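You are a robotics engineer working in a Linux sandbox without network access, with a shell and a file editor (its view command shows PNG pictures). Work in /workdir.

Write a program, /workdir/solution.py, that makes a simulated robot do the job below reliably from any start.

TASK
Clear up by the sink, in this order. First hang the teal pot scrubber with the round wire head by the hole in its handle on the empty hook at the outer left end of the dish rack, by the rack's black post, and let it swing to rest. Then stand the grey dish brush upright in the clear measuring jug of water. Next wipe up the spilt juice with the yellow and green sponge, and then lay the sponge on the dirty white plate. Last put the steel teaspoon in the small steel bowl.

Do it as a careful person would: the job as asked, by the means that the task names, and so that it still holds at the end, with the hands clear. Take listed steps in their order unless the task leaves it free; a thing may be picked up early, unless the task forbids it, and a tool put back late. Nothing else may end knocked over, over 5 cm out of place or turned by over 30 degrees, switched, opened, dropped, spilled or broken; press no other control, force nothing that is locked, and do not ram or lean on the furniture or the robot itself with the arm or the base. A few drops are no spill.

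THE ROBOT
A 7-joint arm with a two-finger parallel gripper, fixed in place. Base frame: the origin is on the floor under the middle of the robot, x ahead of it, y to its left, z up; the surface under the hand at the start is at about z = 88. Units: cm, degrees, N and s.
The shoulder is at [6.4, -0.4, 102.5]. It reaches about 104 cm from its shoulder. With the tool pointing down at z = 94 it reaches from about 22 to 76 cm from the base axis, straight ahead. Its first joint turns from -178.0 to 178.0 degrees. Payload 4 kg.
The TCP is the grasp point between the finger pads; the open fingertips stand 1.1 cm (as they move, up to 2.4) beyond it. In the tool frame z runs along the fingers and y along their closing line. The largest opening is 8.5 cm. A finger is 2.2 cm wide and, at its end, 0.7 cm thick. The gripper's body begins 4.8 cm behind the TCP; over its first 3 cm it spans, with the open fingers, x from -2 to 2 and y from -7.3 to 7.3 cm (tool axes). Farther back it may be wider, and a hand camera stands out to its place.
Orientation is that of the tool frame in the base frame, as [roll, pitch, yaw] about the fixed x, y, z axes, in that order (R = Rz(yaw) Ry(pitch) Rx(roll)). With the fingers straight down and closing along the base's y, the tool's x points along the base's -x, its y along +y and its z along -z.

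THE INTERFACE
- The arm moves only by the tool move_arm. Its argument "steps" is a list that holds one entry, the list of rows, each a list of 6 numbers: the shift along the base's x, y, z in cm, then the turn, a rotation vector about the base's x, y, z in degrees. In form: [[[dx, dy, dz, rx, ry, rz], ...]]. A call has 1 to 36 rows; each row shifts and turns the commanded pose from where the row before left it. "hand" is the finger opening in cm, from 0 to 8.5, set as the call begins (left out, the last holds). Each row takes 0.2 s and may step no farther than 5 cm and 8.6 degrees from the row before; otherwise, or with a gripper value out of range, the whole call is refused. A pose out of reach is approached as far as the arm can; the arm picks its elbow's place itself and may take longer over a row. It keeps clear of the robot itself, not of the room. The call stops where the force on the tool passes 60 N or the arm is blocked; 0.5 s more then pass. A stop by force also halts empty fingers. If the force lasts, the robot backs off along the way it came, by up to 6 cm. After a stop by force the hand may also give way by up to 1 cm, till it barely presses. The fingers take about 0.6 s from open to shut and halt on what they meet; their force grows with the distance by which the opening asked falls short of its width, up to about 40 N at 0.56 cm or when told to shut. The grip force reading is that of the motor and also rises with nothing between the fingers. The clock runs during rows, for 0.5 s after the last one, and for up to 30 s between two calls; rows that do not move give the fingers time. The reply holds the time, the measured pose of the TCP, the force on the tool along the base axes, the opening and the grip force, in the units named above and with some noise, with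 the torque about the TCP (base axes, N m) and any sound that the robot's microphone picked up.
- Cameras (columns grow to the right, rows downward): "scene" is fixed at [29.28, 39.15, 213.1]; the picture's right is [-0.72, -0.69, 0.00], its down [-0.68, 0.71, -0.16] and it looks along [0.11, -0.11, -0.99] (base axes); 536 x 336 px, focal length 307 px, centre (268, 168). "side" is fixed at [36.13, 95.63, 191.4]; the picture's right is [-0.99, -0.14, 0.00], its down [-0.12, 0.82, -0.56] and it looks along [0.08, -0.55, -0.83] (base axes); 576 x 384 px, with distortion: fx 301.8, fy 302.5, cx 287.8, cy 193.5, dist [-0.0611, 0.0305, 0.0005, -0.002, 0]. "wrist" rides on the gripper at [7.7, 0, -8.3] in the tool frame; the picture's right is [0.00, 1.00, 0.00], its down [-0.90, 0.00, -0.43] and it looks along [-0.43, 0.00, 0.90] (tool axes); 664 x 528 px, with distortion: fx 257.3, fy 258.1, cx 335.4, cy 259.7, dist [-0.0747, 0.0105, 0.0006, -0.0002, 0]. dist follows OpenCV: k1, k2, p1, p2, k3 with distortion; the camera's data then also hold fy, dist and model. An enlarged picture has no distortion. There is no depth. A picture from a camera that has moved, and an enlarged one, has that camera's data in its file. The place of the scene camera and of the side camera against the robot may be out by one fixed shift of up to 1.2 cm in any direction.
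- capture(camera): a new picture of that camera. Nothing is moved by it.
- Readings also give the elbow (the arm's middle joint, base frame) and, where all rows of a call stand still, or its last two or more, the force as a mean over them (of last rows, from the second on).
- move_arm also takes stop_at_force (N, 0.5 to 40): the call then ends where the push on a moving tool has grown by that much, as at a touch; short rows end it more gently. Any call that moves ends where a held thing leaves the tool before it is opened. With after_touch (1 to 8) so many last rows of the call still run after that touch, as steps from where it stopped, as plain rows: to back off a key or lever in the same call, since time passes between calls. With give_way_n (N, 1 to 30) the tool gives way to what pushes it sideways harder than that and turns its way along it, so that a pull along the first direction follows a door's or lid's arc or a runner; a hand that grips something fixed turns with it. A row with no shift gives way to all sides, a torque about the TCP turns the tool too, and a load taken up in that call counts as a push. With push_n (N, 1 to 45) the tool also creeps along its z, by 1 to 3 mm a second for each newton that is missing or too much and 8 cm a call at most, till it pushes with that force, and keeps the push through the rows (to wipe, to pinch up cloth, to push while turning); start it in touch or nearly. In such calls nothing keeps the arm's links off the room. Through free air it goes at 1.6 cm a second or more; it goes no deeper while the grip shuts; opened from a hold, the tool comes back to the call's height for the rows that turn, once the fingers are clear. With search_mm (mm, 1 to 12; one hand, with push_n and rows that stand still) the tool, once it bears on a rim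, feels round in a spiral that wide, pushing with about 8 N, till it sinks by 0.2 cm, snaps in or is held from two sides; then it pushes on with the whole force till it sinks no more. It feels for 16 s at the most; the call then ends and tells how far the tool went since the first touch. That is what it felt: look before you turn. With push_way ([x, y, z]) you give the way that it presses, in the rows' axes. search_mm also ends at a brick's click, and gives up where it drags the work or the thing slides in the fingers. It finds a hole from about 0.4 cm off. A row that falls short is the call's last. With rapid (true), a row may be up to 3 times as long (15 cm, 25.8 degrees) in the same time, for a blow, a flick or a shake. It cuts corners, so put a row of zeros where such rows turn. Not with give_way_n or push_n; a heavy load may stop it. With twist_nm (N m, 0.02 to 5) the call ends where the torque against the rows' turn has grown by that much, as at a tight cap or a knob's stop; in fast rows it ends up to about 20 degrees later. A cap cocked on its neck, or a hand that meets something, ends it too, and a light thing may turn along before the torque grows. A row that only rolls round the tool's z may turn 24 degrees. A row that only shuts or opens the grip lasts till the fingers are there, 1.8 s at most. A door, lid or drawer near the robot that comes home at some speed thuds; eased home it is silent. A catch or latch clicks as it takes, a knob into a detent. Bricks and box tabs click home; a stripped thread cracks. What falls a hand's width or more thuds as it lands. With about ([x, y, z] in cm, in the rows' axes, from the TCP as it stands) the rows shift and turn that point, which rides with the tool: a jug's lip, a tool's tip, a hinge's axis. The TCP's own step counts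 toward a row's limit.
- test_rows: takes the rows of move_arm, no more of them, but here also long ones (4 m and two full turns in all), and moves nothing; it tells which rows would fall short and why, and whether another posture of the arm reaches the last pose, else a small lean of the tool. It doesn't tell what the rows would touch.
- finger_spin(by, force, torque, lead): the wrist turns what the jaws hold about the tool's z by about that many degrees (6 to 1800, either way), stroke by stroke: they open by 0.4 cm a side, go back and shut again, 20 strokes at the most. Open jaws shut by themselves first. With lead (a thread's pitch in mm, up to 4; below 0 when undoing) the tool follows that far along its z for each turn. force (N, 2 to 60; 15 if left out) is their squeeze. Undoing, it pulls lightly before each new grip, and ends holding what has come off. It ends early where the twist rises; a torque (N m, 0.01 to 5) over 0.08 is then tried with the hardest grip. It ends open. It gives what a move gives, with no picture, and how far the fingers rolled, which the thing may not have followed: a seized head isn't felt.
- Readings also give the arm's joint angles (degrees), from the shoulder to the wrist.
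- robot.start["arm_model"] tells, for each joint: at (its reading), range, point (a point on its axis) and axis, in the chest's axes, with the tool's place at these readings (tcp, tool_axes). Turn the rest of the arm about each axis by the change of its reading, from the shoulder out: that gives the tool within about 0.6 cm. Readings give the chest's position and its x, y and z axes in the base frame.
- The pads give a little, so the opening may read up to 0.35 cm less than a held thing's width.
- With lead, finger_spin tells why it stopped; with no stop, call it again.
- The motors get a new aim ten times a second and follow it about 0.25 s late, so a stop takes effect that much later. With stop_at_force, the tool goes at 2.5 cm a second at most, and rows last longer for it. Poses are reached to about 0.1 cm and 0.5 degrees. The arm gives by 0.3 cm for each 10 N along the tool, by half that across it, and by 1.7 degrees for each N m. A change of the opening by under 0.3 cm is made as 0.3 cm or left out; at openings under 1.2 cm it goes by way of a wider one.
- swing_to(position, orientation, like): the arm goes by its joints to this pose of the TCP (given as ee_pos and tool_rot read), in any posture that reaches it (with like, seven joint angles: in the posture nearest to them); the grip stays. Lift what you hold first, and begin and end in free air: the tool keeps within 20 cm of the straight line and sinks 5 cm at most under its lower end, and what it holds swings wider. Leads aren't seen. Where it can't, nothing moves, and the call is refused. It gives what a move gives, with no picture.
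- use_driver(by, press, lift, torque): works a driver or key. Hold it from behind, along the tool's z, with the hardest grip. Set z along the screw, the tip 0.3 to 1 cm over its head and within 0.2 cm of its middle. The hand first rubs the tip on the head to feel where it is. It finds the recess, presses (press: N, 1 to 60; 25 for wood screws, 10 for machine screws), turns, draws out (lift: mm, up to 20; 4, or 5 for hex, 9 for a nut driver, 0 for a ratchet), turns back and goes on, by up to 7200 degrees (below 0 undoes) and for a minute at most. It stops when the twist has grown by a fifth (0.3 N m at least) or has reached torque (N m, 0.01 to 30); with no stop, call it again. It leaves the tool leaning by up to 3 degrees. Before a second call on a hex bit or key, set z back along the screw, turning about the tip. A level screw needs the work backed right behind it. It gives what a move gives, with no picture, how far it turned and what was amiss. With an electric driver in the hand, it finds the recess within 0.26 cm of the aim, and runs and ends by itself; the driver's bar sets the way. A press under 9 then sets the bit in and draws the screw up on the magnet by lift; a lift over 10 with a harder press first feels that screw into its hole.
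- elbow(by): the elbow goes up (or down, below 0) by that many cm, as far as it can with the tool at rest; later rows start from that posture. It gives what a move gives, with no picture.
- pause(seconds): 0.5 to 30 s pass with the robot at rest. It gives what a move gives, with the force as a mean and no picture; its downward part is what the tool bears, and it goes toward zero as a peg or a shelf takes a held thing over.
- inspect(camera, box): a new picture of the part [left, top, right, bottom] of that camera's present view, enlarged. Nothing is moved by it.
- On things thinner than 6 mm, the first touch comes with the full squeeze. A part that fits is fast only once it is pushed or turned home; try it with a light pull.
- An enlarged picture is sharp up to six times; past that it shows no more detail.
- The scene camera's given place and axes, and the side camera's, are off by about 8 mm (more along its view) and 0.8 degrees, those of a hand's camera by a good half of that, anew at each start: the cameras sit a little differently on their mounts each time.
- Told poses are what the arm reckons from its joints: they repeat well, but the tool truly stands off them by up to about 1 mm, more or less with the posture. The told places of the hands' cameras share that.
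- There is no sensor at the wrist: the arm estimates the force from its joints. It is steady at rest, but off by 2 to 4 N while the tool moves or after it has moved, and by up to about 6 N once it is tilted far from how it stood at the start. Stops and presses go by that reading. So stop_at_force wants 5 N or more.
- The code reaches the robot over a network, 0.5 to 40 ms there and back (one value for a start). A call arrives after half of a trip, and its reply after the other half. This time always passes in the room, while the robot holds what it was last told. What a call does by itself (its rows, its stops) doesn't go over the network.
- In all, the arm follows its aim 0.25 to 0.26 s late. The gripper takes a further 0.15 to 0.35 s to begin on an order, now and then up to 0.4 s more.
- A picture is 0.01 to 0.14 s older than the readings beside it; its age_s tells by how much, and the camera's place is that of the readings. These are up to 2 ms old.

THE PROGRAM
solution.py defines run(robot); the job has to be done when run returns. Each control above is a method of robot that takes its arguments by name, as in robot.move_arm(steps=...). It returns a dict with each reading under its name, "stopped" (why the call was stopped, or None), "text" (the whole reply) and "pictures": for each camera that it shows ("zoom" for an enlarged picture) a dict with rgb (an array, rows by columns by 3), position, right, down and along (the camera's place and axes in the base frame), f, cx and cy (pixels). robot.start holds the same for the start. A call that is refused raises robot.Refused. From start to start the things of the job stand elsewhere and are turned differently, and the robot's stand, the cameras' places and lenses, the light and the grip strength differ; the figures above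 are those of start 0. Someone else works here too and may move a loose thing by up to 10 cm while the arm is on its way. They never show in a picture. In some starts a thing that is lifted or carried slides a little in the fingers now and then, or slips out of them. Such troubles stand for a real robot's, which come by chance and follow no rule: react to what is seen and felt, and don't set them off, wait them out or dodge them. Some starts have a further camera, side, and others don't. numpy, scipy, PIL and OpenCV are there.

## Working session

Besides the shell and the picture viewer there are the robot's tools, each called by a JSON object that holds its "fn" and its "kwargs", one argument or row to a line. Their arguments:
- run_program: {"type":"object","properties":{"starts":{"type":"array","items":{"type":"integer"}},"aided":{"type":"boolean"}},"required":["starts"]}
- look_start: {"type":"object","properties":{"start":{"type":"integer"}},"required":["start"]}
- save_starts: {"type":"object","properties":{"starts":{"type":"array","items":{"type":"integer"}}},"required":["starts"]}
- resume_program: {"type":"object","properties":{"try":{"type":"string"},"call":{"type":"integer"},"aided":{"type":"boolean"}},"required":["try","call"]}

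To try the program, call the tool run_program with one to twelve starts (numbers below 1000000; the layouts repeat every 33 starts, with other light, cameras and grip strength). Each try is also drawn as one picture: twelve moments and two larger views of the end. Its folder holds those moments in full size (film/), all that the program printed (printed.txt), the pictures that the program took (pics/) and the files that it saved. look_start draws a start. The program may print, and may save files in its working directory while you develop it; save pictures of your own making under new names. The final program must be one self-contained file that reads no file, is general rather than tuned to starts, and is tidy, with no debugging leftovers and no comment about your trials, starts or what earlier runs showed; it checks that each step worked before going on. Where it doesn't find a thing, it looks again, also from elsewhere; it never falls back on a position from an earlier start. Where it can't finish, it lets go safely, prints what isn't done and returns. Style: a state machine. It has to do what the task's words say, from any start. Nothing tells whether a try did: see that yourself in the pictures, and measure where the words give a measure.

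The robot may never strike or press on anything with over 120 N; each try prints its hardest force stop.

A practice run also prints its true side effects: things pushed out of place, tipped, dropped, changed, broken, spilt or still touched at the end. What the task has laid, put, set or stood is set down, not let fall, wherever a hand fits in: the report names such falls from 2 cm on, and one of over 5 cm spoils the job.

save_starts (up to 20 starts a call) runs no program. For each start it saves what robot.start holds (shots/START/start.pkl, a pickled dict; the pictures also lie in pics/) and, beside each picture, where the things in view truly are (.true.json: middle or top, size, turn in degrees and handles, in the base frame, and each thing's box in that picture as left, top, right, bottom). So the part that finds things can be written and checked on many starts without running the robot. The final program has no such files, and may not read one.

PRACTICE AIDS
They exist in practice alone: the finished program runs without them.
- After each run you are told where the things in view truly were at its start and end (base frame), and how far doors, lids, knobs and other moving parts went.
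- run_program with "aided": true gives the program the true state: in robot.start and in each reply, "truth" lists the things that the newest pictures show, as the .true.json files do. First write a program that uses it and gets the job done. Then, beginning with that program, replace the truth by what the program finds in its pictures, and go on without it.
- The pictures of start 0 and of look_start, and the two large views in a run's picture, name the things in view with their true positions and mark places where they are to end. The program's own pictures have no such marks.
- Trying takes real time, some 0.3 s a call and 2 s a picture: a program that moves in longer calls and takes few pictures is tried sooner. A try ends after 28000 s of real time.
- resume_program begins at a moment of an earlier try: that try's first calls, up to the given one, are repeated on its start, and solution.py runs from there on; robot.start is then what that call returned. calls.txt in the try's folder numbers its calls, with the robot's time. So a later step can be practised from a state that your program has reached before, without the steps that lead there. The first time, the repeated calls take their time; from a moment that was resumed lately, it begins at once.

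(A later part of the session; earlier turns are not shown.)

```bash
cd /workdir; cat src/50_job.py
```

```text
# ---------------------------------------------------------------- the job

class State(Enum):
    SURVEY = auto()
    FIND_HOOK = auto()
    PICK = auto()
    SHIFT = auto()
    TOPPLE = auto()
    DRAG = auto()
    HANG = auto()
    STAND = auto()
    WIPE = auto()
    LAY = auto()
    PUT = auto()
    CHECK = auto()
    RECOVER = auto()
    GIVE_UP = auto()
    PARK = auto()
    DONE = auto()


@dataclass(frozen=True)
class Step:
    words: str
    utensil: Utensil
    state: State
    vessel: Vessel = None


STEPS = (Step("hang the pot scrubber on the hook", SCRUBBER, State.HANG),
         Step("stand the dish brush in the jug", BRUSH, State.STAND, JUG),
         Step("wipe up the juice", SPONGE, State.WIPE),
         Step("lay the sponge on the plate", SPONGE, State.LAY, PLATE),
         Step("put the teaspoon in the bowl", SPOON, State.PUT, BOWL))
TRIES_PER_STEP = 14


class Job:
    """The state machine: each state is the method of its name, and returns the state that follows."""

    def __init__(self, robot):
        self.arm = Arm(robot)
        self.planner = self.arm.planner
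        self.sight = Sight(robot, self.arm)
        self.left, self.troubles = list(STEPS), 0
        self.places = {}
        self.rack = self.hook = self.clutter = self.spill = self.home = None

    @property
    def step(self):
        return self.left[0]

    def run(self):
        state = State.SURVEY
        while state is not State.DONE:
            try:
                state = getattr(self, state.name.lower())()
            except (Trouble, self.arm.robot.Refused) as trouble:
                print(f"{state.name.lower()}: {trouble}")
                state = State.DONE if state in (State.GIVE_UP, State.PARK) else State.RECOVER
            if state in (State.RECOVER, State.SHIFT, State.TOPPLE, State.DRAG):
                self.troubles += 1
                if self.troubles >= TRIES_PER_STEP:
                    state = State.GIVE_UP
        for step in self.left:
            print(f"not done: {step.words}")

    # ------------------------------------------------------------ finding things

    def settle(self, thing, frame):
        """Notes where a thing is, or with None that this is not known."""
        self.places[thing] = frame
        self.planner.obstacles.pop(thing.name, None)
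        if frame is not None:
            self.planner.obstacles[thing.name] = thing.obstacle(frame)

    def overlook(self, bearing):
        """Takes the camera over the counter, at this bearing from where the scene camera aims."""
        foot = self.arm.kinematics.points[0]
        base = shift(*foot[:2]) @ turn(Z, heading(self.sight.middle - foot) + bearing)
        frames = [[base @ shift(reach, 0, COUNTER + height) @ turn(Y, -25) @ DOWN]
                  for reach, height in lattice((38, 32), (38, 44))]
        self.travel(self.choose(frames, np.arange(4) / 4, self.arm.load)[1])

    def look_at(self, point, distances=(32, 38, 45), avoid=()):
        """Takes the camera to a free place near a point, well away from the places to avoid, and returns that place."""
        frames, costs = views(point, distances, self.arm.held is not None)
        costs = costs + (self.troubles > 1) * self.planner.random.random(len(costs))
        for place in avoid:
            costs = costs + 3 * (np.linalg.norm((frames[:, 0] @ CAMERA)[:, :3, 3] - place, axis=1) < 12)
        self.travel(self.choose(frames, costs, self.arm.load)[1])
        return (self.arm.tool @ CAMERA)[:3, 3]

    def find(self, thing, from_here=True):
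        """Looks for a thing from here, then from two places by its last one, then all over the counter."""
        near, frame, tried = self.places.get(thing), None, []
        if near is not None:
            if from_here:
                frame = self.sight.search(thing, near)
            while frame is None and len(tried) < 2:
                tried.append(self.look_at(np.r_[carry(near, LOOKS[thing][0].middle)[:2], COUNTER + 3], avoid=tried))
                frame = self.sight.search(thing, near)
        for bearing in (0, -30, 25, -55, 50):
            if frame is None:
                self.overlook(bearing)
                frame = self.sight.search(thing)
        for spot in carry(self.rack, lattice((-36, -14), (45, 24, 3), (0,))):
            if frame is None:
                self.look_at(spot)
                frame = self.sight.search(thing)
        if frame is None:
            raise Trouble(f"the {thing.name} is nowhere to be seen")
        self.settle(thing, frame)
        self.clutter.forget(thing.obstacle(frame))
        return frame

    def confirm(self, thing):
        """A last look from where the hand is: has the thing been moved since it was found?"""
        if self.sight.gone(thing, self.places[thing]):
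            raise Trouble(f"the {thing.name} is no longer where it was")

    def note_spill(self, points):
        self.spill = points
        if points is not None:
            self.clutter.forget(Balls(np.insert(points, 3, 1.0, axis=1)))

    def survey(self):
        """Finds the rack, the things and the clutter from over the counter."""
        self.arm.fingers(WIDE_OPEN)
        pictures, self.rack = [], None
        for bearing in (22, -8, -38, -65, 50, -95, 80):
            if self.rack is None:
                self.overlook(bearing)
                pictures.append(self.sight.picture())
                self.rack = self.sight.rack(pictures) if len(pictures) > 2 else None
        if self.rack is None:
            raise Trouble("the dish rack is nowhere to be seen")
        self.home, self.clutter = self.arm.posture, Clutter(pictures, self.sight.middle, self.rack)
        self.planner.obstacles.update(furniture(self.rack), clutter=self.clutter)
        for seeing in (self.sight, *pictures):
            seeing.worktop = worktop(self.rack)
        for thing in LOOKS:
            self.settle(thing, self.sight.locate(thing, pictures))
            if self.places[thing] is not None:
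                self.clutter.forget(thing.obstacle(self.places[thing]))
        self.note_spill(self.sight.spill(pictures))
        for vessel in (JUG, PLATE, BOWL):
            if self.places[vessel] is None:
                self.find(vessel)
        return State.FIND_HOOK

    def find_hook(self):
        """Measures the hook from three places, with the hand turned as it will be for hanging."""
        guess = self.rack @ HOOK_ON_RACK
        ready = on_hook(guess, -5, 1.5, 20) @ SCRUBBER.grasps()[0][0]
        pictures = []
        self.planner.obstacles.pop("hook", None)
        self.arm.fingers(1.5)
        for side in (9, 5, 1):
            offsets = lattice((0, -2, -4), (side, side - 1.5), (0, -1.5, 1.5))
            offsets[:, 1] += 1.5 * (self.troubles % 2)
            frames = [[shift(*(guess[:3, :3] @ offset)) @ ready] for offset in offsets]
            index, posture = self.choose(frames, np.linalg.norm(offsets - offsets[0], axis=1) / 6)
            self.arm.go(frames[index][0]) if pictures else self.travel(posture)
            pictures.append(self.sight.enlarged(carry(guess, (1.2, 0, 0.8)), 5.0))
        self.hook = self.sight.hook(pictures, guess)
        if self.hook is None:
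            raise Trouble("the empty hook is not to be seen")
        self.rack = shift(*(self.hook - guess)[:2, 3]) @ self.rack
        self.planner.obstacles.update(furniture(self.rack))
        self.planner.obstacles["hook"] = Balls(np.insert(carry(self.hook, along(HOOK_WIRE, 1)), 3, 0.3, axis=1))
        return State.PICK

    # ------------------------------------------------------------ planning

    def choose(self, ways, costs, load=(), touching=(), opening=None):
        """The index and the first posture of the best of the tool's ways."""
        opening = self.arm.opening if opening is None else opening
        postures, more = self.planner.rate(ways, self.arm.posture, opening, load, touching)
        index = int(np.argmin(costs + more))
        if not np.isfinite(costs[index] + more[index]):
            raise Trouble("no clear way within reach")
        return index, postures[index]

    def goals(self, state):
        """The frames through which a held thing may be led in this state, their costs, and what it may touch."""
        if state is State.HANG:
            return *hanging_ways(self.hook), ("hook",)
        if state is State.STAND:
            return *standing_ways(self.places[JUG], self.places[BOWL]), ("counter", JUG.name)
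        if state is State.WIPE:
            return *wiping_ways(self.spill, self.places[PLATE]), ("counter", PLATE.name)
        if state is State.LAY:
            return *laying_ways([self.places[PLATE][:3, 3]], 0.6), ("counter", PLATE.name)
        return *putting_ways(self.places[BOWL]), ("counter", BOWL.name)

    def rate_goals(self, utensil, in_hand, near, frames, costs, touching):
        """The tool's ways for these frames of a held thing, ending with the hand's retreat, and their rating."""
        ways = frames @ inverse(in_hand)
        ways = np.concatenate([ways, backed(ways[:, -1:], 7, 0.7)], axis=1)
        postures, more = self.planner.rate(ways, near, utensil.opening, utensil.balls_in(in_hand), touching)
        return postures, costs + more

    def rate_grasps(self, utensil, frames):
        ways = np.stack([backed(frames, 10), frames, backed(frames, 0, 6)], axis=1)
        return ways, *self.planner.rate(ways, self.arm.posture, utensil.opening, touching=("counter", PLATE.name))

    def plan_grasp(self, utensil, place):
        """A grasp that also serves for what follows, its first posture and the next state."""
        uses = [self.goals(step.state) for step in self.left if step.utensil is utensil]
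        for any_hold in (False, True):
            grasps, costs = utensil.grasps(any_hold)
            _, postures, more = self.rate_grasps(utensil, place @ grasps)
            costs, chosen, least = costs + more, None, np.inf
            for index in np.argsort(costs)[:16]:
                if costs[index] < least - 0.3:
                    total = costs[index] + sum(
                        self.rate_goals(utensil, inverse(grasps[index]), postures[index], *use)[1].min()
                        for use in ([] if any_hold else uses))
                    if total < least:
                        chosen, least = index, total
            if chosen is not None:
                return grasps[chosen], postures[chosen], State.SHIFT if any_hold else self.step.state
        return None, None, State.DRAG

    # ------------------------------------------------------------ handling

    def check_hold(self):
        """Measures how a long thing now sits in the fingers."""
        if self.arm.held in PLAY:
            self.arm.in_hand = self.sight.hold(self.arm.held, self.arm.in_hand)

    def back_off(self):
        """Moves the hand a little way, up or back along the fingers, into freer air."""
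        arm, choices = self.arm, lattice((0, 3, 6), (0, 3, 6, 10, 14))
        frames = np.array([backed(arm.tool, *share * choice) for choice in choices for share in (0.25, 0.5, 0.75, 1)])
        postures, able = arm.kinematics.track(frames, np.tile(arm.posture, (len(frames), 1)))
        gaps = np.where(able, np.minimum(self.planner.clearance(postures, arm.opening, arm.load), 3), -np.inf)
        index = int(np.argmax(gaps.reshape(-1, 4) @ (0.2, 0.2, 0.2, 1) - 0.12 * choices.sum(axis=1)))
        if index:
            arm.glide(backed(arm.tool, *choices[index]), step=0.5, stop_at_force=15)

    def travel(self, goal):
        """Goes to a posture, and stops if the load slides so that the rest of the route is no longer clear."""
        arm = self.arm
        if self.planner.clearance(arm.posture[None], arm.opening, arm.load)[0] < -0.4:
            self.back_off()
        route, planned = arm.route(goal), arm.load
        for leg, posture in enumerate(route):
            arm.swing(posture)
            self.check_hold()
            if arm.held:
                meant, left = (self.planner.clearance(along(route[leg:], 0.04), arm.opening, load)
                               for load in (planned, arm.load))
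                if np.any(left < np.minimum(meant, 2) - 0.8):
                    raise Trouble(f"the {arm.held.name} has slid in the fingers")

    def pick(self):
        """Goes over the step's utensil, makes sure that it still lies there, grips it and lifts it."""
        utensil, arm = self.step.utensil, self.arm
        if self.step.state is State.WIPE and self.spill is None:
            self.find_spill()
        if self.places.get(utensil) is None:
            self.find(utensil)
        for _ in range(4):
            place = self.places[utensil]
            if place[2, 2] < 0.5:
                return State.TOPPLE
            self.planner.obstacles.pop(utensil.name, None)
            grasp, posture, following = self.plan_grasp(utensil, place)
            self.settle(utensil, place)
            if grasp is None:
                return following
            self.travel(posture)
            arm.fingers(WIDE_OPEN)
            ready, seen = arm.tool, self.find(utensil)
            if max(apart(ready, backed(seen @ grasp, 10))) < 6 and apart(place, seen)[0] < 2:
                break
        else:
            raise Trouble(f"the {utensil.name} does not stay in one place")
        if apart(arm.tool, ready)[0] > 1:
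            self.travel(posture)
        way = self.rate_grasps(utensil, (seen @ grasp)[None])[0][0]
        del self.planner.obstacles[utensil.name]
        arm.go(backed(way[1], 7), hand=utensil.opening)
        arm.go(backed(way[1], 2.5), step=0.5, stop_at_force=10)
        if arm.glide(way[1], step=0.3, stop_at_force=7):
            arm.go(backed(arm.tool, 0.15))
        self.confirm(utensil)
        arm.fingers(utensil.squeeze)
        arm.pause(0.5)
        if not utensil.is_held(arm.reading) or apart(arm.tool, way[1])[0] > 1.5:
            raise Trouble(f"the fingers missed the {utensil.name}")
        arm.held, arm.in_hand = utensil, inverse(arm.tool) @ seen
        arm.in_hand[1, 3] -= carry(arm.in_hand, utensil.middle(grasp[0, 3]))[1]
        self.planner.risk = self.clutter.risk(tuple(self.planner.obstacles.values()))
        lift = 2.5 + np.linalg.norm(arm.load[:, :3], axis=1).max() / 3
        arm.go(shift(z=1.5) @ arm.tool, shift(z=lift) @ arm.tool, step=1.5)
        self.check_hold()
        return following

    def approach(self):
        """Carries the held thing to its goal, checks the hold and returns the frames to go on by."""
        arm = self.arm
        frames, costs, touching = self.goals(self.step.state)
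        for _ in range(5):
            postures, totals = self.rate_goals(arm.held, arm.in_hand, arm.posture, frames, costs, touching)
            here = np.all(np.array([apart(arm.tool @ arm.in_hand, first) for first in frames[:, 0]]) < (3, 8), axis=1)
            index = int(np.argmin(totals - 0.5 * here))
            if not np.isfinite(totals[index]):
                return None
            if here[index]:
                return frames[index]
            self.travel(postures[index])
        raise Trouble(f"the {arm.held.name} keeps sliding in the fingers")

    def lower(self, frame, deeper=0.3):
        """Sets the held thing down gently at this frame; tells whether something took its weight."""
        tool = frame @ inverse(self.arm.in_hand)
        if tool[2, 3] + 1.0 < self.arm.tool[2, 3] and self.arm.glide(shift(z=1.0) @ tool, step=0.5, stop_at_force=8):
            return True
        return self.arm.glide(shift(z=-deeper) @ tool, step=0.15, stop_at_force=5)

    def release(self, rest):
        """Opens the fingers and draws the hand back from a thing that is expected to rest at this frame."""
        arm, utensil = self.arm, self.arm.held
        arm.held = None
        arm.fingers(min(utensil.width + 1.2, WIDE_OPEN))
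        arm.fingers(utensil.opening)
        self.settle(utensil, rest)
        arm.go(backed(arm.tool, 0.3, 0.7), backed(arm.tool, 7, 0.7), step=1.2)

    def shift(self):
        """Lays the held thing on a free part of the counter, where it can be gripped afresh."""
        arm, utensil = self.arm, self.arm.held
        spots = carry(self.rack, lattice(range(-38, -9, 5), range(0, 66, 6), (0,)))
        flat = laying_ways(spots, pitch=30)[0]
        flat = flat[self.clutter.bare(carry(flat[:, 1], utensil.balls[:, :3] * (1, 1, 0)))]
        costs = (np.linalg.norm(flat[:, 1, :3, 3] - arm.tool[:3, 3], axis=1) / 60
                 + 3 * self.planner.risk(carry(flat[:, 1], utensil.balls[:, :3])).max(axis=1)
                 + np.minimum(self.rate_grasps(utensil, flat[:, 1] @ utensil.grasps()[0][0])[2], 20))
        for slope in (0, 25, -25, 50, -50):
            frames = flat @ utensil.propped(slope)
            postures, totals = self.rate_goals(utensil, arm.in_hand, arm.posture, frames, costs, ("counter",))
            if np.isfinite(totals).any():
                index = int(np.argmin(totals))
                self.travel(postures[index])
                self.lower(frames[index, 1], 0.3 + abs(slope) / 25)
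                self.release(flat[index, 1])
                return State.FIND_HOOK if utensil is SCRUBBER else State.PICK
        raise Trouble(f"there is no free place for the {utensil.name}")

    def reach_for_nudge(self, choices):
        """Takes the shut fingers to the path that leaves the step's utensil best placed; returns the tool's way."""
        utensil, place = self.step.utensil, self.places[self.step.utensil]
        self.settle(utensil, None)
        risk, grasps = self.clutter.risk(tuple(self.planner.obstacles.values())), utensil.grasps(True)[0]
        (hands, slants), ways, costs, rests = shut_hands(), [], [], []
        for rest, paths in choices:
            cost = (10 * risk(carry(rest, utensil.balls[:, :3])).max()
                    + min(self.rate_grasps(utensil, rest @ grasps)[2].min(), 3))
            for path in paths:
                ways.extend(np.stack([pose(point) @ hands for point in path], axis=1))
                costs.extend(cost + slants)
                rests.extend([rest] * len(hands))
        self.arm.fingers(0)
        index, posture = self.choose(ways, np.array(costs), touching=("counter",))
        self.settle(utensil, place)
        self.travel(posture)
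        self.settle(utensil, rests[index])
        return ways[index]

    def topple(self):
        """Tips the sponge, which stands on its edge, over to a side where there is room for it."""
        self.arm.go(*self.reach_for_nudge(toppling_paths(self.places[SPONGE])), step=0.5, stop_at_force=10)
        return State.PICK

    def drag(self):
        """Draws a thing that cannot be gripped where it lies toward the open counter."""
        utensil, arm = self.step.utensil, self.arm
        over, on, drawn, off = self.reach_for_nudge(dragging_paths(utensil, self.find(utensil, from_here=False)))
        arm.glide(over, on, step=0.25, stop_at_force=5)
        arm.glide(pose((drawn - on)[:3, 3]) @ arm.tool, step=0.3, push_n=5, push_way=[0, 0, -1])
        arm.go(off)
        return State.PICK

    def hang(self):
        way, arm = self.approach(), self.arm
        if way is None:
            return State.SHIFT
        arm.go(way[0] @ inverse(arm.in_hand), step=1.0)
        self.check_hold()
        tools = way @ inverse(arm.in_hand)
        arm.go(between(tools[0], tools[1], 0.6), step=0.6)
        threaded = not arm.glide(*tools[1:-1], step=0.25, stop_at_force=12) and self.lower(way[-1], 1.4)
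        if not threaded:
            passed = int(np.argmin(np.linalg.norm(tools[:, :3, 3] - arm.tool[:3, 3], axis=1)))
            arm.glide(*tools[min(passed, len(tools) - 2)::-1], step=0.4)
            raise Trouble("the hole missed the hook")
        arm.go(shift(z=0.15) @ arm.tool)
        self.release(on_hook(self.hook, 1.3, -1.25, 0))
        return State.CHECK

    def stand(self):
        way, arm = self.approach(), self.arm
        if way is None:
            return State.SHIFT
        arm.go(way[1] @ inverse(arm.in_hand))
        self.check_hold()
        arm.go(way[1] @ inverse(arm.in_hand))
        if (arm.glide(way[2] @ inverse(arm.in_hand), step=0.5, stop_at_force=8)
                or self.sight.gone(JUG, self.places[JUG])):
            arm.go(way[1] @ inverse(arm.in_hand))
            raise Trouble("the brush did not go into the jug")
        arm.go(shift(z=1.2) @ way[3] @ inverse(arm.in_hand), step=1.5)
        self.lower(way[3])
        self.release(way[3])
        return State.CHECK

    def find_spill(self):
        for bearing in (0, 25, -30):
            self.overlook(bearing)
            self.note_spill(self.sight.spill([self.sight.picture()]))
            if self.spill is not None:
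                return
        raise Trouble("the spilt juice is nowhere to be seen")

    def wipe(self):
        self.find(PLATE, from_here=False)
        way, arm = self.approach(), self.arm
        if way is None:
            return State.SHIFT
        self.lower(way[1], 0.45)
        pressed = shift(z=arm.tool[2, 3] - (way[1] @ inverse(arm.in_hand))[2, 3])
        a, b, c, d = pressed @ way[2:] @ inverse(arm.in_hand)
        arm.go(a, b, a, b, c, d, c, d, a, b, c, d, step=1.5)
        arm.go(way[0] @ inverse(arm.in_hand))
        return State.CHECK

    def lay(self):
        return self.set_down()

    def put(self):
        return self.set_down()

    def set_down(self):
        way, arm = self.approach(), self.arm
        if way is None:
            return State.SHIFT
        arm.go(way[0] @ inverse(arm.in_hand), shift(z=4) @ way[-1] @ inverse(arm.in_hand), step=1.5)
        self.lower(way[-1])
        self.confirm(self.step.vessel)
        if apart(arm.tool @ arm.in_hand, way[-1])[0] > 2:
            raise Trouble(f"something is in the {arm.held.name}'s way")
        self.release(way[-1])
        return State.CHECK

    # ------------------------------------------------------------ checking, and what follows trouble

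    def check(self):
        """Goes on to the next step if the pictures show this one done, and otherwise back to it."""
        step = self.step
        if not {State.HANG: self.hangs, State.WIPE: self.is_wiped}.get(step.state, self.is_in_vessel)():
            raise Trouble(f"still to do: {step.words}")
        self.left.pop(0)
        self.troubles = 0
        if not self.left:
            return State.PARK
        return self.step.state if self.arm.held else State.PICK

    def hangs(self):
        """Whether the scrubber is seen on the hook and at rest."""
        ready = on_hook(self.hook, -7, 1.5, 12) @ SCRUBBER.grasps()[0][0]
        if apart(self.arm.tool, ready)[0] > 5:
            self.travel(self.choose([[backed(ready, d)] for d in (0, 3, 6)], np.arange(3) / 3)[1])
        seen = []
        for _ in range(20):
            self.arm.pause(0.7)
            seen.append(self.sight.hanging(self.hook))
            if seen[-1] is None:
                return False
            if len(seen) > 2 and np.ptp(carry(np.array(seen[-3:]), SCRUBBER.middle(19)), axis=0).max() < 0.4:
                break
        self.settle(SCRUBBER, seen[-1])
        return True

    def is_wiped(self):
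        """Whether the counter is clean where the juice was; otherwise what is left is the spill."""
        self.look_at(self.spill.mean(axis=0), (28, 34, 40))
        rest = self.sight.traces(self.spill)
        if rest is not None:
            self.spill = rest
        return rest is None

    def is_in_vessel(self):
        """Whether the step's utensil is seen in its vessel, from one of three places."""
        utensil, place, tried = self.step.utensil, self.places[self.step.vessel], []
        for _ in range(3):
            tried.append(self.look_at(place[:3, 3] + Z * self.step.vessel.height, avoid=tried))
            frame = self.sight.resting(utensil, self.step.vessel, place)
            if frame is not None:
                self.settle(utensil, frame)
                return True
        return False

    def recover(self):
        """Frees the hand and takes up the work where it stands."""
        arm, utensil = self.arm, self.step.utensil
        if not arm.held and arm.opening < utensil.opening - 0.5:
            arm.fingers(utensil.opening)
        self.back_off()
        if self.rack is None or any(self.places.get(vessel) is None for vessel in (JUG, PLATE, BOWL)):
            return State.SURVEY
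        if self.hook is None:
            return State.FIND_HOOK if self.troubles % 3 else State.SURVEY
        if arm.held:
            self.check_hold()
            if self.step.vessel:
                self.find(self.step.vessel, from_here=False)
            return self.step.state if self.troubles % 3 else State.SHIFT
        arm.pause(1.0)
        if arm.lost_at is not None:
            self.places[utensil], arm.lost_at = arm.lost_at, None
        try:
            self.find(utensil, from_here=False)
        except Trouble:
            return State.PICK if self.step.state is State.WIPE else State.CHECK
        return State.PICK

    def give_up(self):
        """Lays down whatever is held, so that nothing falls."""
        self.back_off()
        if self.arm.held:
            self.shift()
        return State.PARK

    def park(self):
        if self.home is not None:
            self.travel(self.home)
        return State.DONE


def run(robot):
    Job(robot).run()
```

```bash
cd /workdir; cat src/30_things.py
```

```text
# ---------------------------------------------------------------- the things and the ways to handle them

@dataclass(frozen=True, eq=False)
class Utensil:
    """A thing to be picked up. Its frame lies on the counter, with x toward its working end."""
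    name: str
    balls: np.ndarray
    width: float             # where it is gripped
    widths: tuple            # finger openings at which it is held
    spots: tuple             # places along x to grip it, the best first
    tilts: tuple             # of the fingers toward the working end, the best first
    leans: tuple             # of the fingers to the side
    sides: tuple             # where the hand's camera is: 0 over the working end, 180 over the other
    other_spots: tuple = ()  # places that do for shifting it
    floor: float = 0.2       # the fingertips' gap to the counter
    squeeze: float = 0.0     # the opening asked for when gripping

    @property
    def opening(self):
        return min(self.width + 2.0, WIDE_OPEN)

    def is_held(self, reading):
        return self.widths[0] < reading["grip_width"] < self.widths[1] and reading["finger_force"] > 2

    def balls_in(self, frame):
        return np.column_stack([carry(frame, self.balls[:, :3]), self.balls[:, 3]])

    def obstacle(self, frame):
        return Balls(self.balls_in(frame))

    def middle(self, spot):
        """The point on the thing's axis at this place along x."""
        return np.array([spot, 0, np.interp(spot, self.balls[:, 0], self.balls[:, 2])])

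    def propped(self, slope):
        """The thing's frame, in that in which it lies flat, when it slopes down to its working end by so much."""
        end = self.balls[-1, 0] + self.balls[-1, 3] if slope > 0 else self.balls[0, 0] - self.balls[0, 3]
        return shift(end) @ turn(Y, slope) @ shift(-end)

    def grasps(self, any_hold=False):
        """Tool frames in the thing's frame and their costs; with any_hold, those that only serve to shift it."""
        choices = (self.spots, self.tilts, self.leans, self.sides)
        if any_hold:
            choices = (self.spots + self.other_spots, range(-60, 61, 15), range(-30, 31, 10), (0, 180))
        frames, costs, hand = [], [], hand_balls(self.width + 1)
        for spot, tilt, lean, side in lattice(*choices):
            frame, middle = turn(X, lean) @ turn(Y, -tilt) @ DOWN @ turn(Z, side), self.middle(spot)
            corners = carry(frame, pad_corners(self.width + 1.5 * (lean != 0)))[:, 2]
            z = self.floor - min(corners.min(), carry(frame, pad_corners(self.width))[:, 2].min())
            x, y = frame[:2, 2] * (middle[2] - z) / frame[2, 2]
            frame = shift(spot - x, -y, z) @ frame
            higher_pad = self.floor + (self.width + 1.5) * np.sin(np.radians(abs(lean)))
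            end_on = abs(unit(carry(frame, CAMERA[:3, 3]) - middle)[0]) > 0.86
            if ((lean in self.leans or higher_pad < middle[2] - 0.6) and not (any_hold and end_on)
                    and np.all(Balls(self.balls).gap(carry(frame, hand[:, :3])) > hand[:, 3] - 0.5)):
                frames.append(frame)
                costs.append(abs(spot - self.spots[0]) / 12 + abs(tilt - self.tilts[0]) / 60 + abs(lean) / 12)
        return np.array(frames), np.array(costs)


@dataclass(frozen=True, eq=False)
class Vessel:
    """A round thing that stands on the counter. Its frame lies on the counter under its middle, x toward any handle."""
    name: str
    radius: float
    height: float
    hollow: bool = False
    spout_to_handle: tuple = ()

    def obstacle(self, frame):
        levels = (COUNTER, COUNTER + self.height)
        parts = [Block(frame, (0, 0), self.radius, *levels, self.hollow)]
        if self.spout_to_handle:
            parts.append(box(frame, self.spout_to_handle, (-1.5, 1.5), levels))
        return Several(parts)


SCRUBBER = Utensil("pot scrubber", np.vstack([along([(0, 0, 0.4, 1.15), (15, 0, 0.4, 1.2)], 2.2), (19.2, 0, 1.4, 3.5)]),
                   width=2.5, widths=(1.2, 3.2), floor=0.03,
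                   spots=(9.3,), tilts=(0, -8, 8), leans=(0,), sides=(180,), other_spots=(5, 1.5, 12, 14.5))
BRUSH = Utensil("dish brush", along([(-11.7, 0, 0.6, 0.9), (-7, 0, 1.3, 1.25), (5, 0, 3, 1), (7.5, 0, 2.1, 2.1),
                                     (10, 0, 2, 2.5)], 2.7),
                width=2.5, widths=(0.9, 3.2),
                spots=(-6.5, -8.5), tilts=(45, 38, 52), leans=(0, -8, 8), sides=(0,), other_spots=(-3, 1, 4.5))
SPONGE = Utensil("sponge", lattice((-2.9, 0, 2.9), (-1.4, 1.4), (1.6,), (1.8,)),
                 width=6.0, widths=(3.0, 6.6), floor=0.9, squeeze=4.0,
                 spots=(0,), tilts=(0, 15, -15, 25, -25, 35, -35, 45, -45), leans=(0, -6, 6), sides=(0, 180))
SPOON = Utensil("teaspoon", np.vstack([along([(-6.5, 0, 0.15, 0.5), (-3.5, 0, 0.35, 0.5), (1.7, 0, 1.3, 0.4)], 1.5),
                                       (5, 0, 0.8, 1.7)]),
                width=0.8, widths=(0.15, 1.6), floor=-0.03,
                spots=(-0.7, 0.5, -1.7), tilts=(0, 15, -15, 30), leans=(0,), sides=(0, 180), other_spots=(-3, 1.7))
JUG = Vessel("measuring jug", 6.0, 14.5, spout_to_handle=(-8.2, 10))
PLATE = Vessel("plate", 10.0, 2.0)
BEAKER = Vessel("beaker", 4.1, 16.2)
BOWL = Vessel("steel bowl", 7.0, 5.3, hollow=True)

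HOOK_WIRE = np.array([(0, 0, 0), (0.9, 0, -0.79), (1.78, 0, -0.79), (2.48, 0, -0.16), (2.48, 0, 3.5)])
HOOK_ON_RACK = shift(14.8, 0.8, 29.3)
HOLE = shift(z=0.4)
ON_EDGE = shift(z=3.15) @ turn(X, 90)


def furniture(rack):
    """The dish rack and what is built round it. Its frame lies on the counter at the free end of its foot."""
    def part(xs, ys, zs):
        return box(rack, xs, ys, COUNTER + np.array(zs))

    return {"wall": part((27.5, 60), (-200, 200), (0, 150)),
            "cupboard": part((-7, 30), (-200, 200), (64, 150)),
            "tall cupboard": part((-200, 30), (-200, -64), (-COUNTER, 150)),
            "shelf": part((-1.5, 24), (-80, -0.6), (34, 64)),
            "foot": part((-1, 24), (-1, 1), (0, 3.0)),
            "post": part((20.8, 24), (-1, 1), (0, 57)),
            "boards": part((19, 30), (5, 46), (0, 36)),
            "bottle and kettle": part((12, 30), (35, 200), (0, 29)),
            "hanging utensils": part((15.8, 24), (-70, -4.5), (13, 34)),
            "tap": part((-6.5, 24), (-39, -33), (0, 34))}


def worktop(rack):
    """The counter from its front edge to the wall, as far as the sink; by the sink it is less deep."""
    return Several([box(rack, (front, 27.5), (end, 100), (0, COUNTER)) for front, end in ((-45.7, -6.5), (-37, -16.5))])


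def on_hook(hook, x, z, pitch, yaw=0.0):
    """The scrubber's frame with its hole at this place from the hook's tip, and its head swung out by pitch."""
    return hook @ shift(x, 0, z) @ turn(Z, yaw) @ turn(Y, 90 + pitch) @ turn(X, 180) @ inverse(HOLE)


def hanging_ways(hook):
    """Scrubber frames that lead its hole over the tip and down the wire, and their costs."""
    choices = lattice((20, 16, 12), (0, -8, 8))
    ways = [[on_hook(hook, -3, 1.1, pitch, yaw), on_hook(hook, -0.33, 0.1, pitch, yaw),
             on_hook(hook, 0.45, -0.39, pitch, yaw), on_hook(hook, 0.9, -0.7, pitch - 4, yaw),
             on_hook(hook, 1.3, -0.8, 8, yaw), on_hook(hook, 1.3, -1.25, 8, yaw)] for pitch, yaw in choices]
    return np.array(ways), (20 - choices[:, 0]) / 15 + np.abs(choices[:, 1]) / 15


def in_jug(jug, side, roll, offset, height, lean):
    """The brush's frame, head down in the jug and leaning to a side."""
    return jug @ turn(Z, side) @ shift(offset, 0, height) @ turn(Y, 90 + lean) @ turn(X, roll) @ shift(-10, 0, -2)


def standing_ways(jug, bowl):
    """Brush frames from over the jug to leaning on its rim, away from the spout and the bowl, and their costs."""
    choices, ways = lattice(range(-105, 106, 35), range(0, 360, 30), (35, 20, 0)), []
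    for side, roll, slant in choices:
        over = in_jug(jug, side, roll, 0, JUG.height + 7, 0)
        ways.append([over @ shift(10, 0, 2) @ turn(Y, -slant) @ shift(-10, 0, -2), over,
                     in_jug(jug, side, roll, 0, 5, 0), in_jug(jug, side, roll, -0.3, 3.0, 21)])
    toward_bowl = np.cos(np.radians(choices[:, 0] - heading(carry(inverse(jug), bowl[:3, 3])) + 30))
    return np.array(ways), np.abs(choices[:, 1] - 180) / 600 + (35 - choices[:, 2]) / 40 + (1 + toward_bowl) / 2


def in_bowl(bowl, side, roll=0.0, offset=3.0, slope=31):
    """The spoon's frame with its tip on the bowl's bottom and its handle over the rim."""
    return bowl @ turn(Z, side) @ shift(offset, 0, 0.8) @ turn(Y, slope) @ shift(-6.3, 0, -0.5) @ turn(X, roll)


def putting_ways(bowl):
    """Spoon frames from over the bowl down into it, and their costs."""
    choices = lattice(range(0, 360, 15), range(-45, 46, 15), (0, 1))
    rests = np.array([in_bowl(bowl, side, roll, 3 - 1.5 * steep, 31 + 8 * steep) for side, roll, steep in choices])
    ways = np.stack([shift(z=rise) @ rests for rise in (BOWL.height + 2.5, 3, 0)], axis=1)
    return ways, np.abs(choices[:, 1]) / 150 + choices[:, 2] / 5


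def leaning(head, level, play, rim, rolls):
    """Frames with a thing's head at a level within some play of the origin, and its handle on a rim (radius, z)."""
    x, y, side, roll = lattice(*[np.linspace(-play, play, 9)] * 2, range(0, 360, 6), rolls).T
    ahead = x * np.cos(np.radians(side)) + y * np.sin(np.radians(side))
    slope = np.degrees(np.arctan2(rim[1] - level, ahead + np.sqrt(np.abs(rim[0] ** 2 - x * x - y * y + ahead ** 2))))
    turns = Rotation.from_euler("ZYX", np.column_stack([side, slope, roll]), degrees=True).as_rotvec(degrees=True)
    return moves(np.column_stack([x, y, np.full_like(x, level), turns])[np.hypot(x, y) <= play]) @ inverse(pose(head))


def resting_frames(utensil):
    """The frames, in that of its vessel, in which a thing rests there as it should; then any across the rim."""
    def level(z, step):
        return moves(lattice(range(-4, 5), range(-4, 5), (z,), (0,), (0,), range(0, 360, step)))

    if utensil is BRUSH:
        return leaning((10, 0, 2), 2.8, 3.0, (4.9, JUG.height), range(0, 360, 90)), level(JUG.height - 1.5, 5)
    if utensil is SPOON:
        return [leaning((6.3, 0, 0.6), 0.9, 5.2, (6.7, BOWL.height + 0.3), (0, 180))]
    return [level(0.6, 10)]


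def laying_ways(spots, height=0.0, pitch=15):
    """Frames of a thing lying flat, from over the spots down onto them and turned every way, and their costs."""
    ways = [[shift(*spot[:2], COUNTER + height + rise) @ turn(Z, yaw) for rise in (9, 0)]
            for spot in spots for yaw in range(0, 360, pitch)]
    return np.array(ways), np.zeros(len(ways))


def shut_hands():
    """Tool frames, upright and slanting, whose shut fingertips reach down to the origin, and their costs."""
    choices = lattice(range(0, 360, 45), (0, 25, 45), range(0, 360, 90))
    choices, frames = choices[(choices[:, 1] > 0) | (choices[:, 0] < 90)], []
    for side, slant, roll in choices:
        frame = turn(Z, side) @ turn(Y, slant) @ DOWN @ turn(Z, roll)
        corners = carry(frame, pad_corners(0))
        frames.append(pose(-corners[corners[:, 2] < corners[:, 2].min() + 0.01].mean(axis=0)) @ frame)
    return np.array(frames), choices[:, 1] / 60


def toppling_paths(sponge):
    """For either side, the frame that a sponge on its edge falls into and the fingertips' paths that tip it so."""
    middle = shift(*carry(sponge, SPONGE.middle(0))[:2], COUNTER) @ turn(Z, heading(sponge[:3, 2]))
    return [(side @ shift(-4.8) @ turn(Z, 90), [carry(side, [(5, 0, 14), (5, 0, 4.6), (-1.5, 0, 4.6), (-1.5, 0, 14)])])
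            for side in (middle, middle @ turn(Z, 180))]


def dragging_paths(utensil, place):
    """For each direction, the frame that a thing is drawn to and the paths of fingertips from behind its axis."""
    spots = carry(place, lattice(utensil.spots[:1] + utensil.other_spots, (0,), (0,)))
    return [(pose(6 * pull) @ place, [spot + np.outer((-2.2, -2.2, 5, 5), pull) + np.outer((8, 0, 0, 8), Z)
                                      for spot in spots]) for pull in circle(1, count=12)]


def wiping_ways(spill, plate):
    """Sponge frames for strokes to and fro in two lanes that cover the spill's points; nearness to the plate costs."""
    ways = []
    for yaw in range(0, 360, 15):
        axes = shift(*spill.mean(axis=0)) @ turn(Z, yaw)
        local = carry(inverse(axes), spill)[:, :2]
        middle, half = (local.max(axis=0) + local.min(axis=0)) / 2, np.ptp(local, axis=0) / 2
        lane, stroke = max(half[0] - 3, 0.5), max(half[1] + 0.5, 3)
        ways.append([axes @ shift(*middle) @ shift(x * lane, y * stroke, z)
                     for x, y, z in ((0, 0, 9), (0, 0, 0), (-1, -1, 0), (-1, 1, 0), (1, 1, 0), (1, -1, 0))])
    reach = np.linalg.norm(carry(np.array(ways), SPONGE.balls[:, :3]) - plate[:3, 3], axis=-1).min(axis=(1, 2))
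    return np.array(ways), np.maximum(PLATE.radius + 5 - reach, 0) ** 2 / 6


def views(point, distances, holding):
    """Tool frames from which the hand's camera sees a point clear of the fingers, and their costs."""
    choices = lattice(range(0, 360, 45), range(-135, 136, 45), (0, 20, 40), distances)
    choices = choices[(choices[:, 2] > 0) | (choices[:, 0] == 0)]
    aim = turn(X, -24) @ turn(Y, -18) if holding else turn(X, -10)
    frames = [shift(*point) @ turn(Z, azimuth) @ turn(Y, -slant) @ DOWN
              @ turn(Z, 90 + roll + 180 * (slant == 0 == roll)) @ shift(z=-distance) @ aim @ inverse(CAMERA)
              for azimuth, roll, slant, distance in choices]
    return np.array(frames)[:, None], choices[:, 2] / 50 + np.abs(choices[:, 3] - distances[0]) / 30
```

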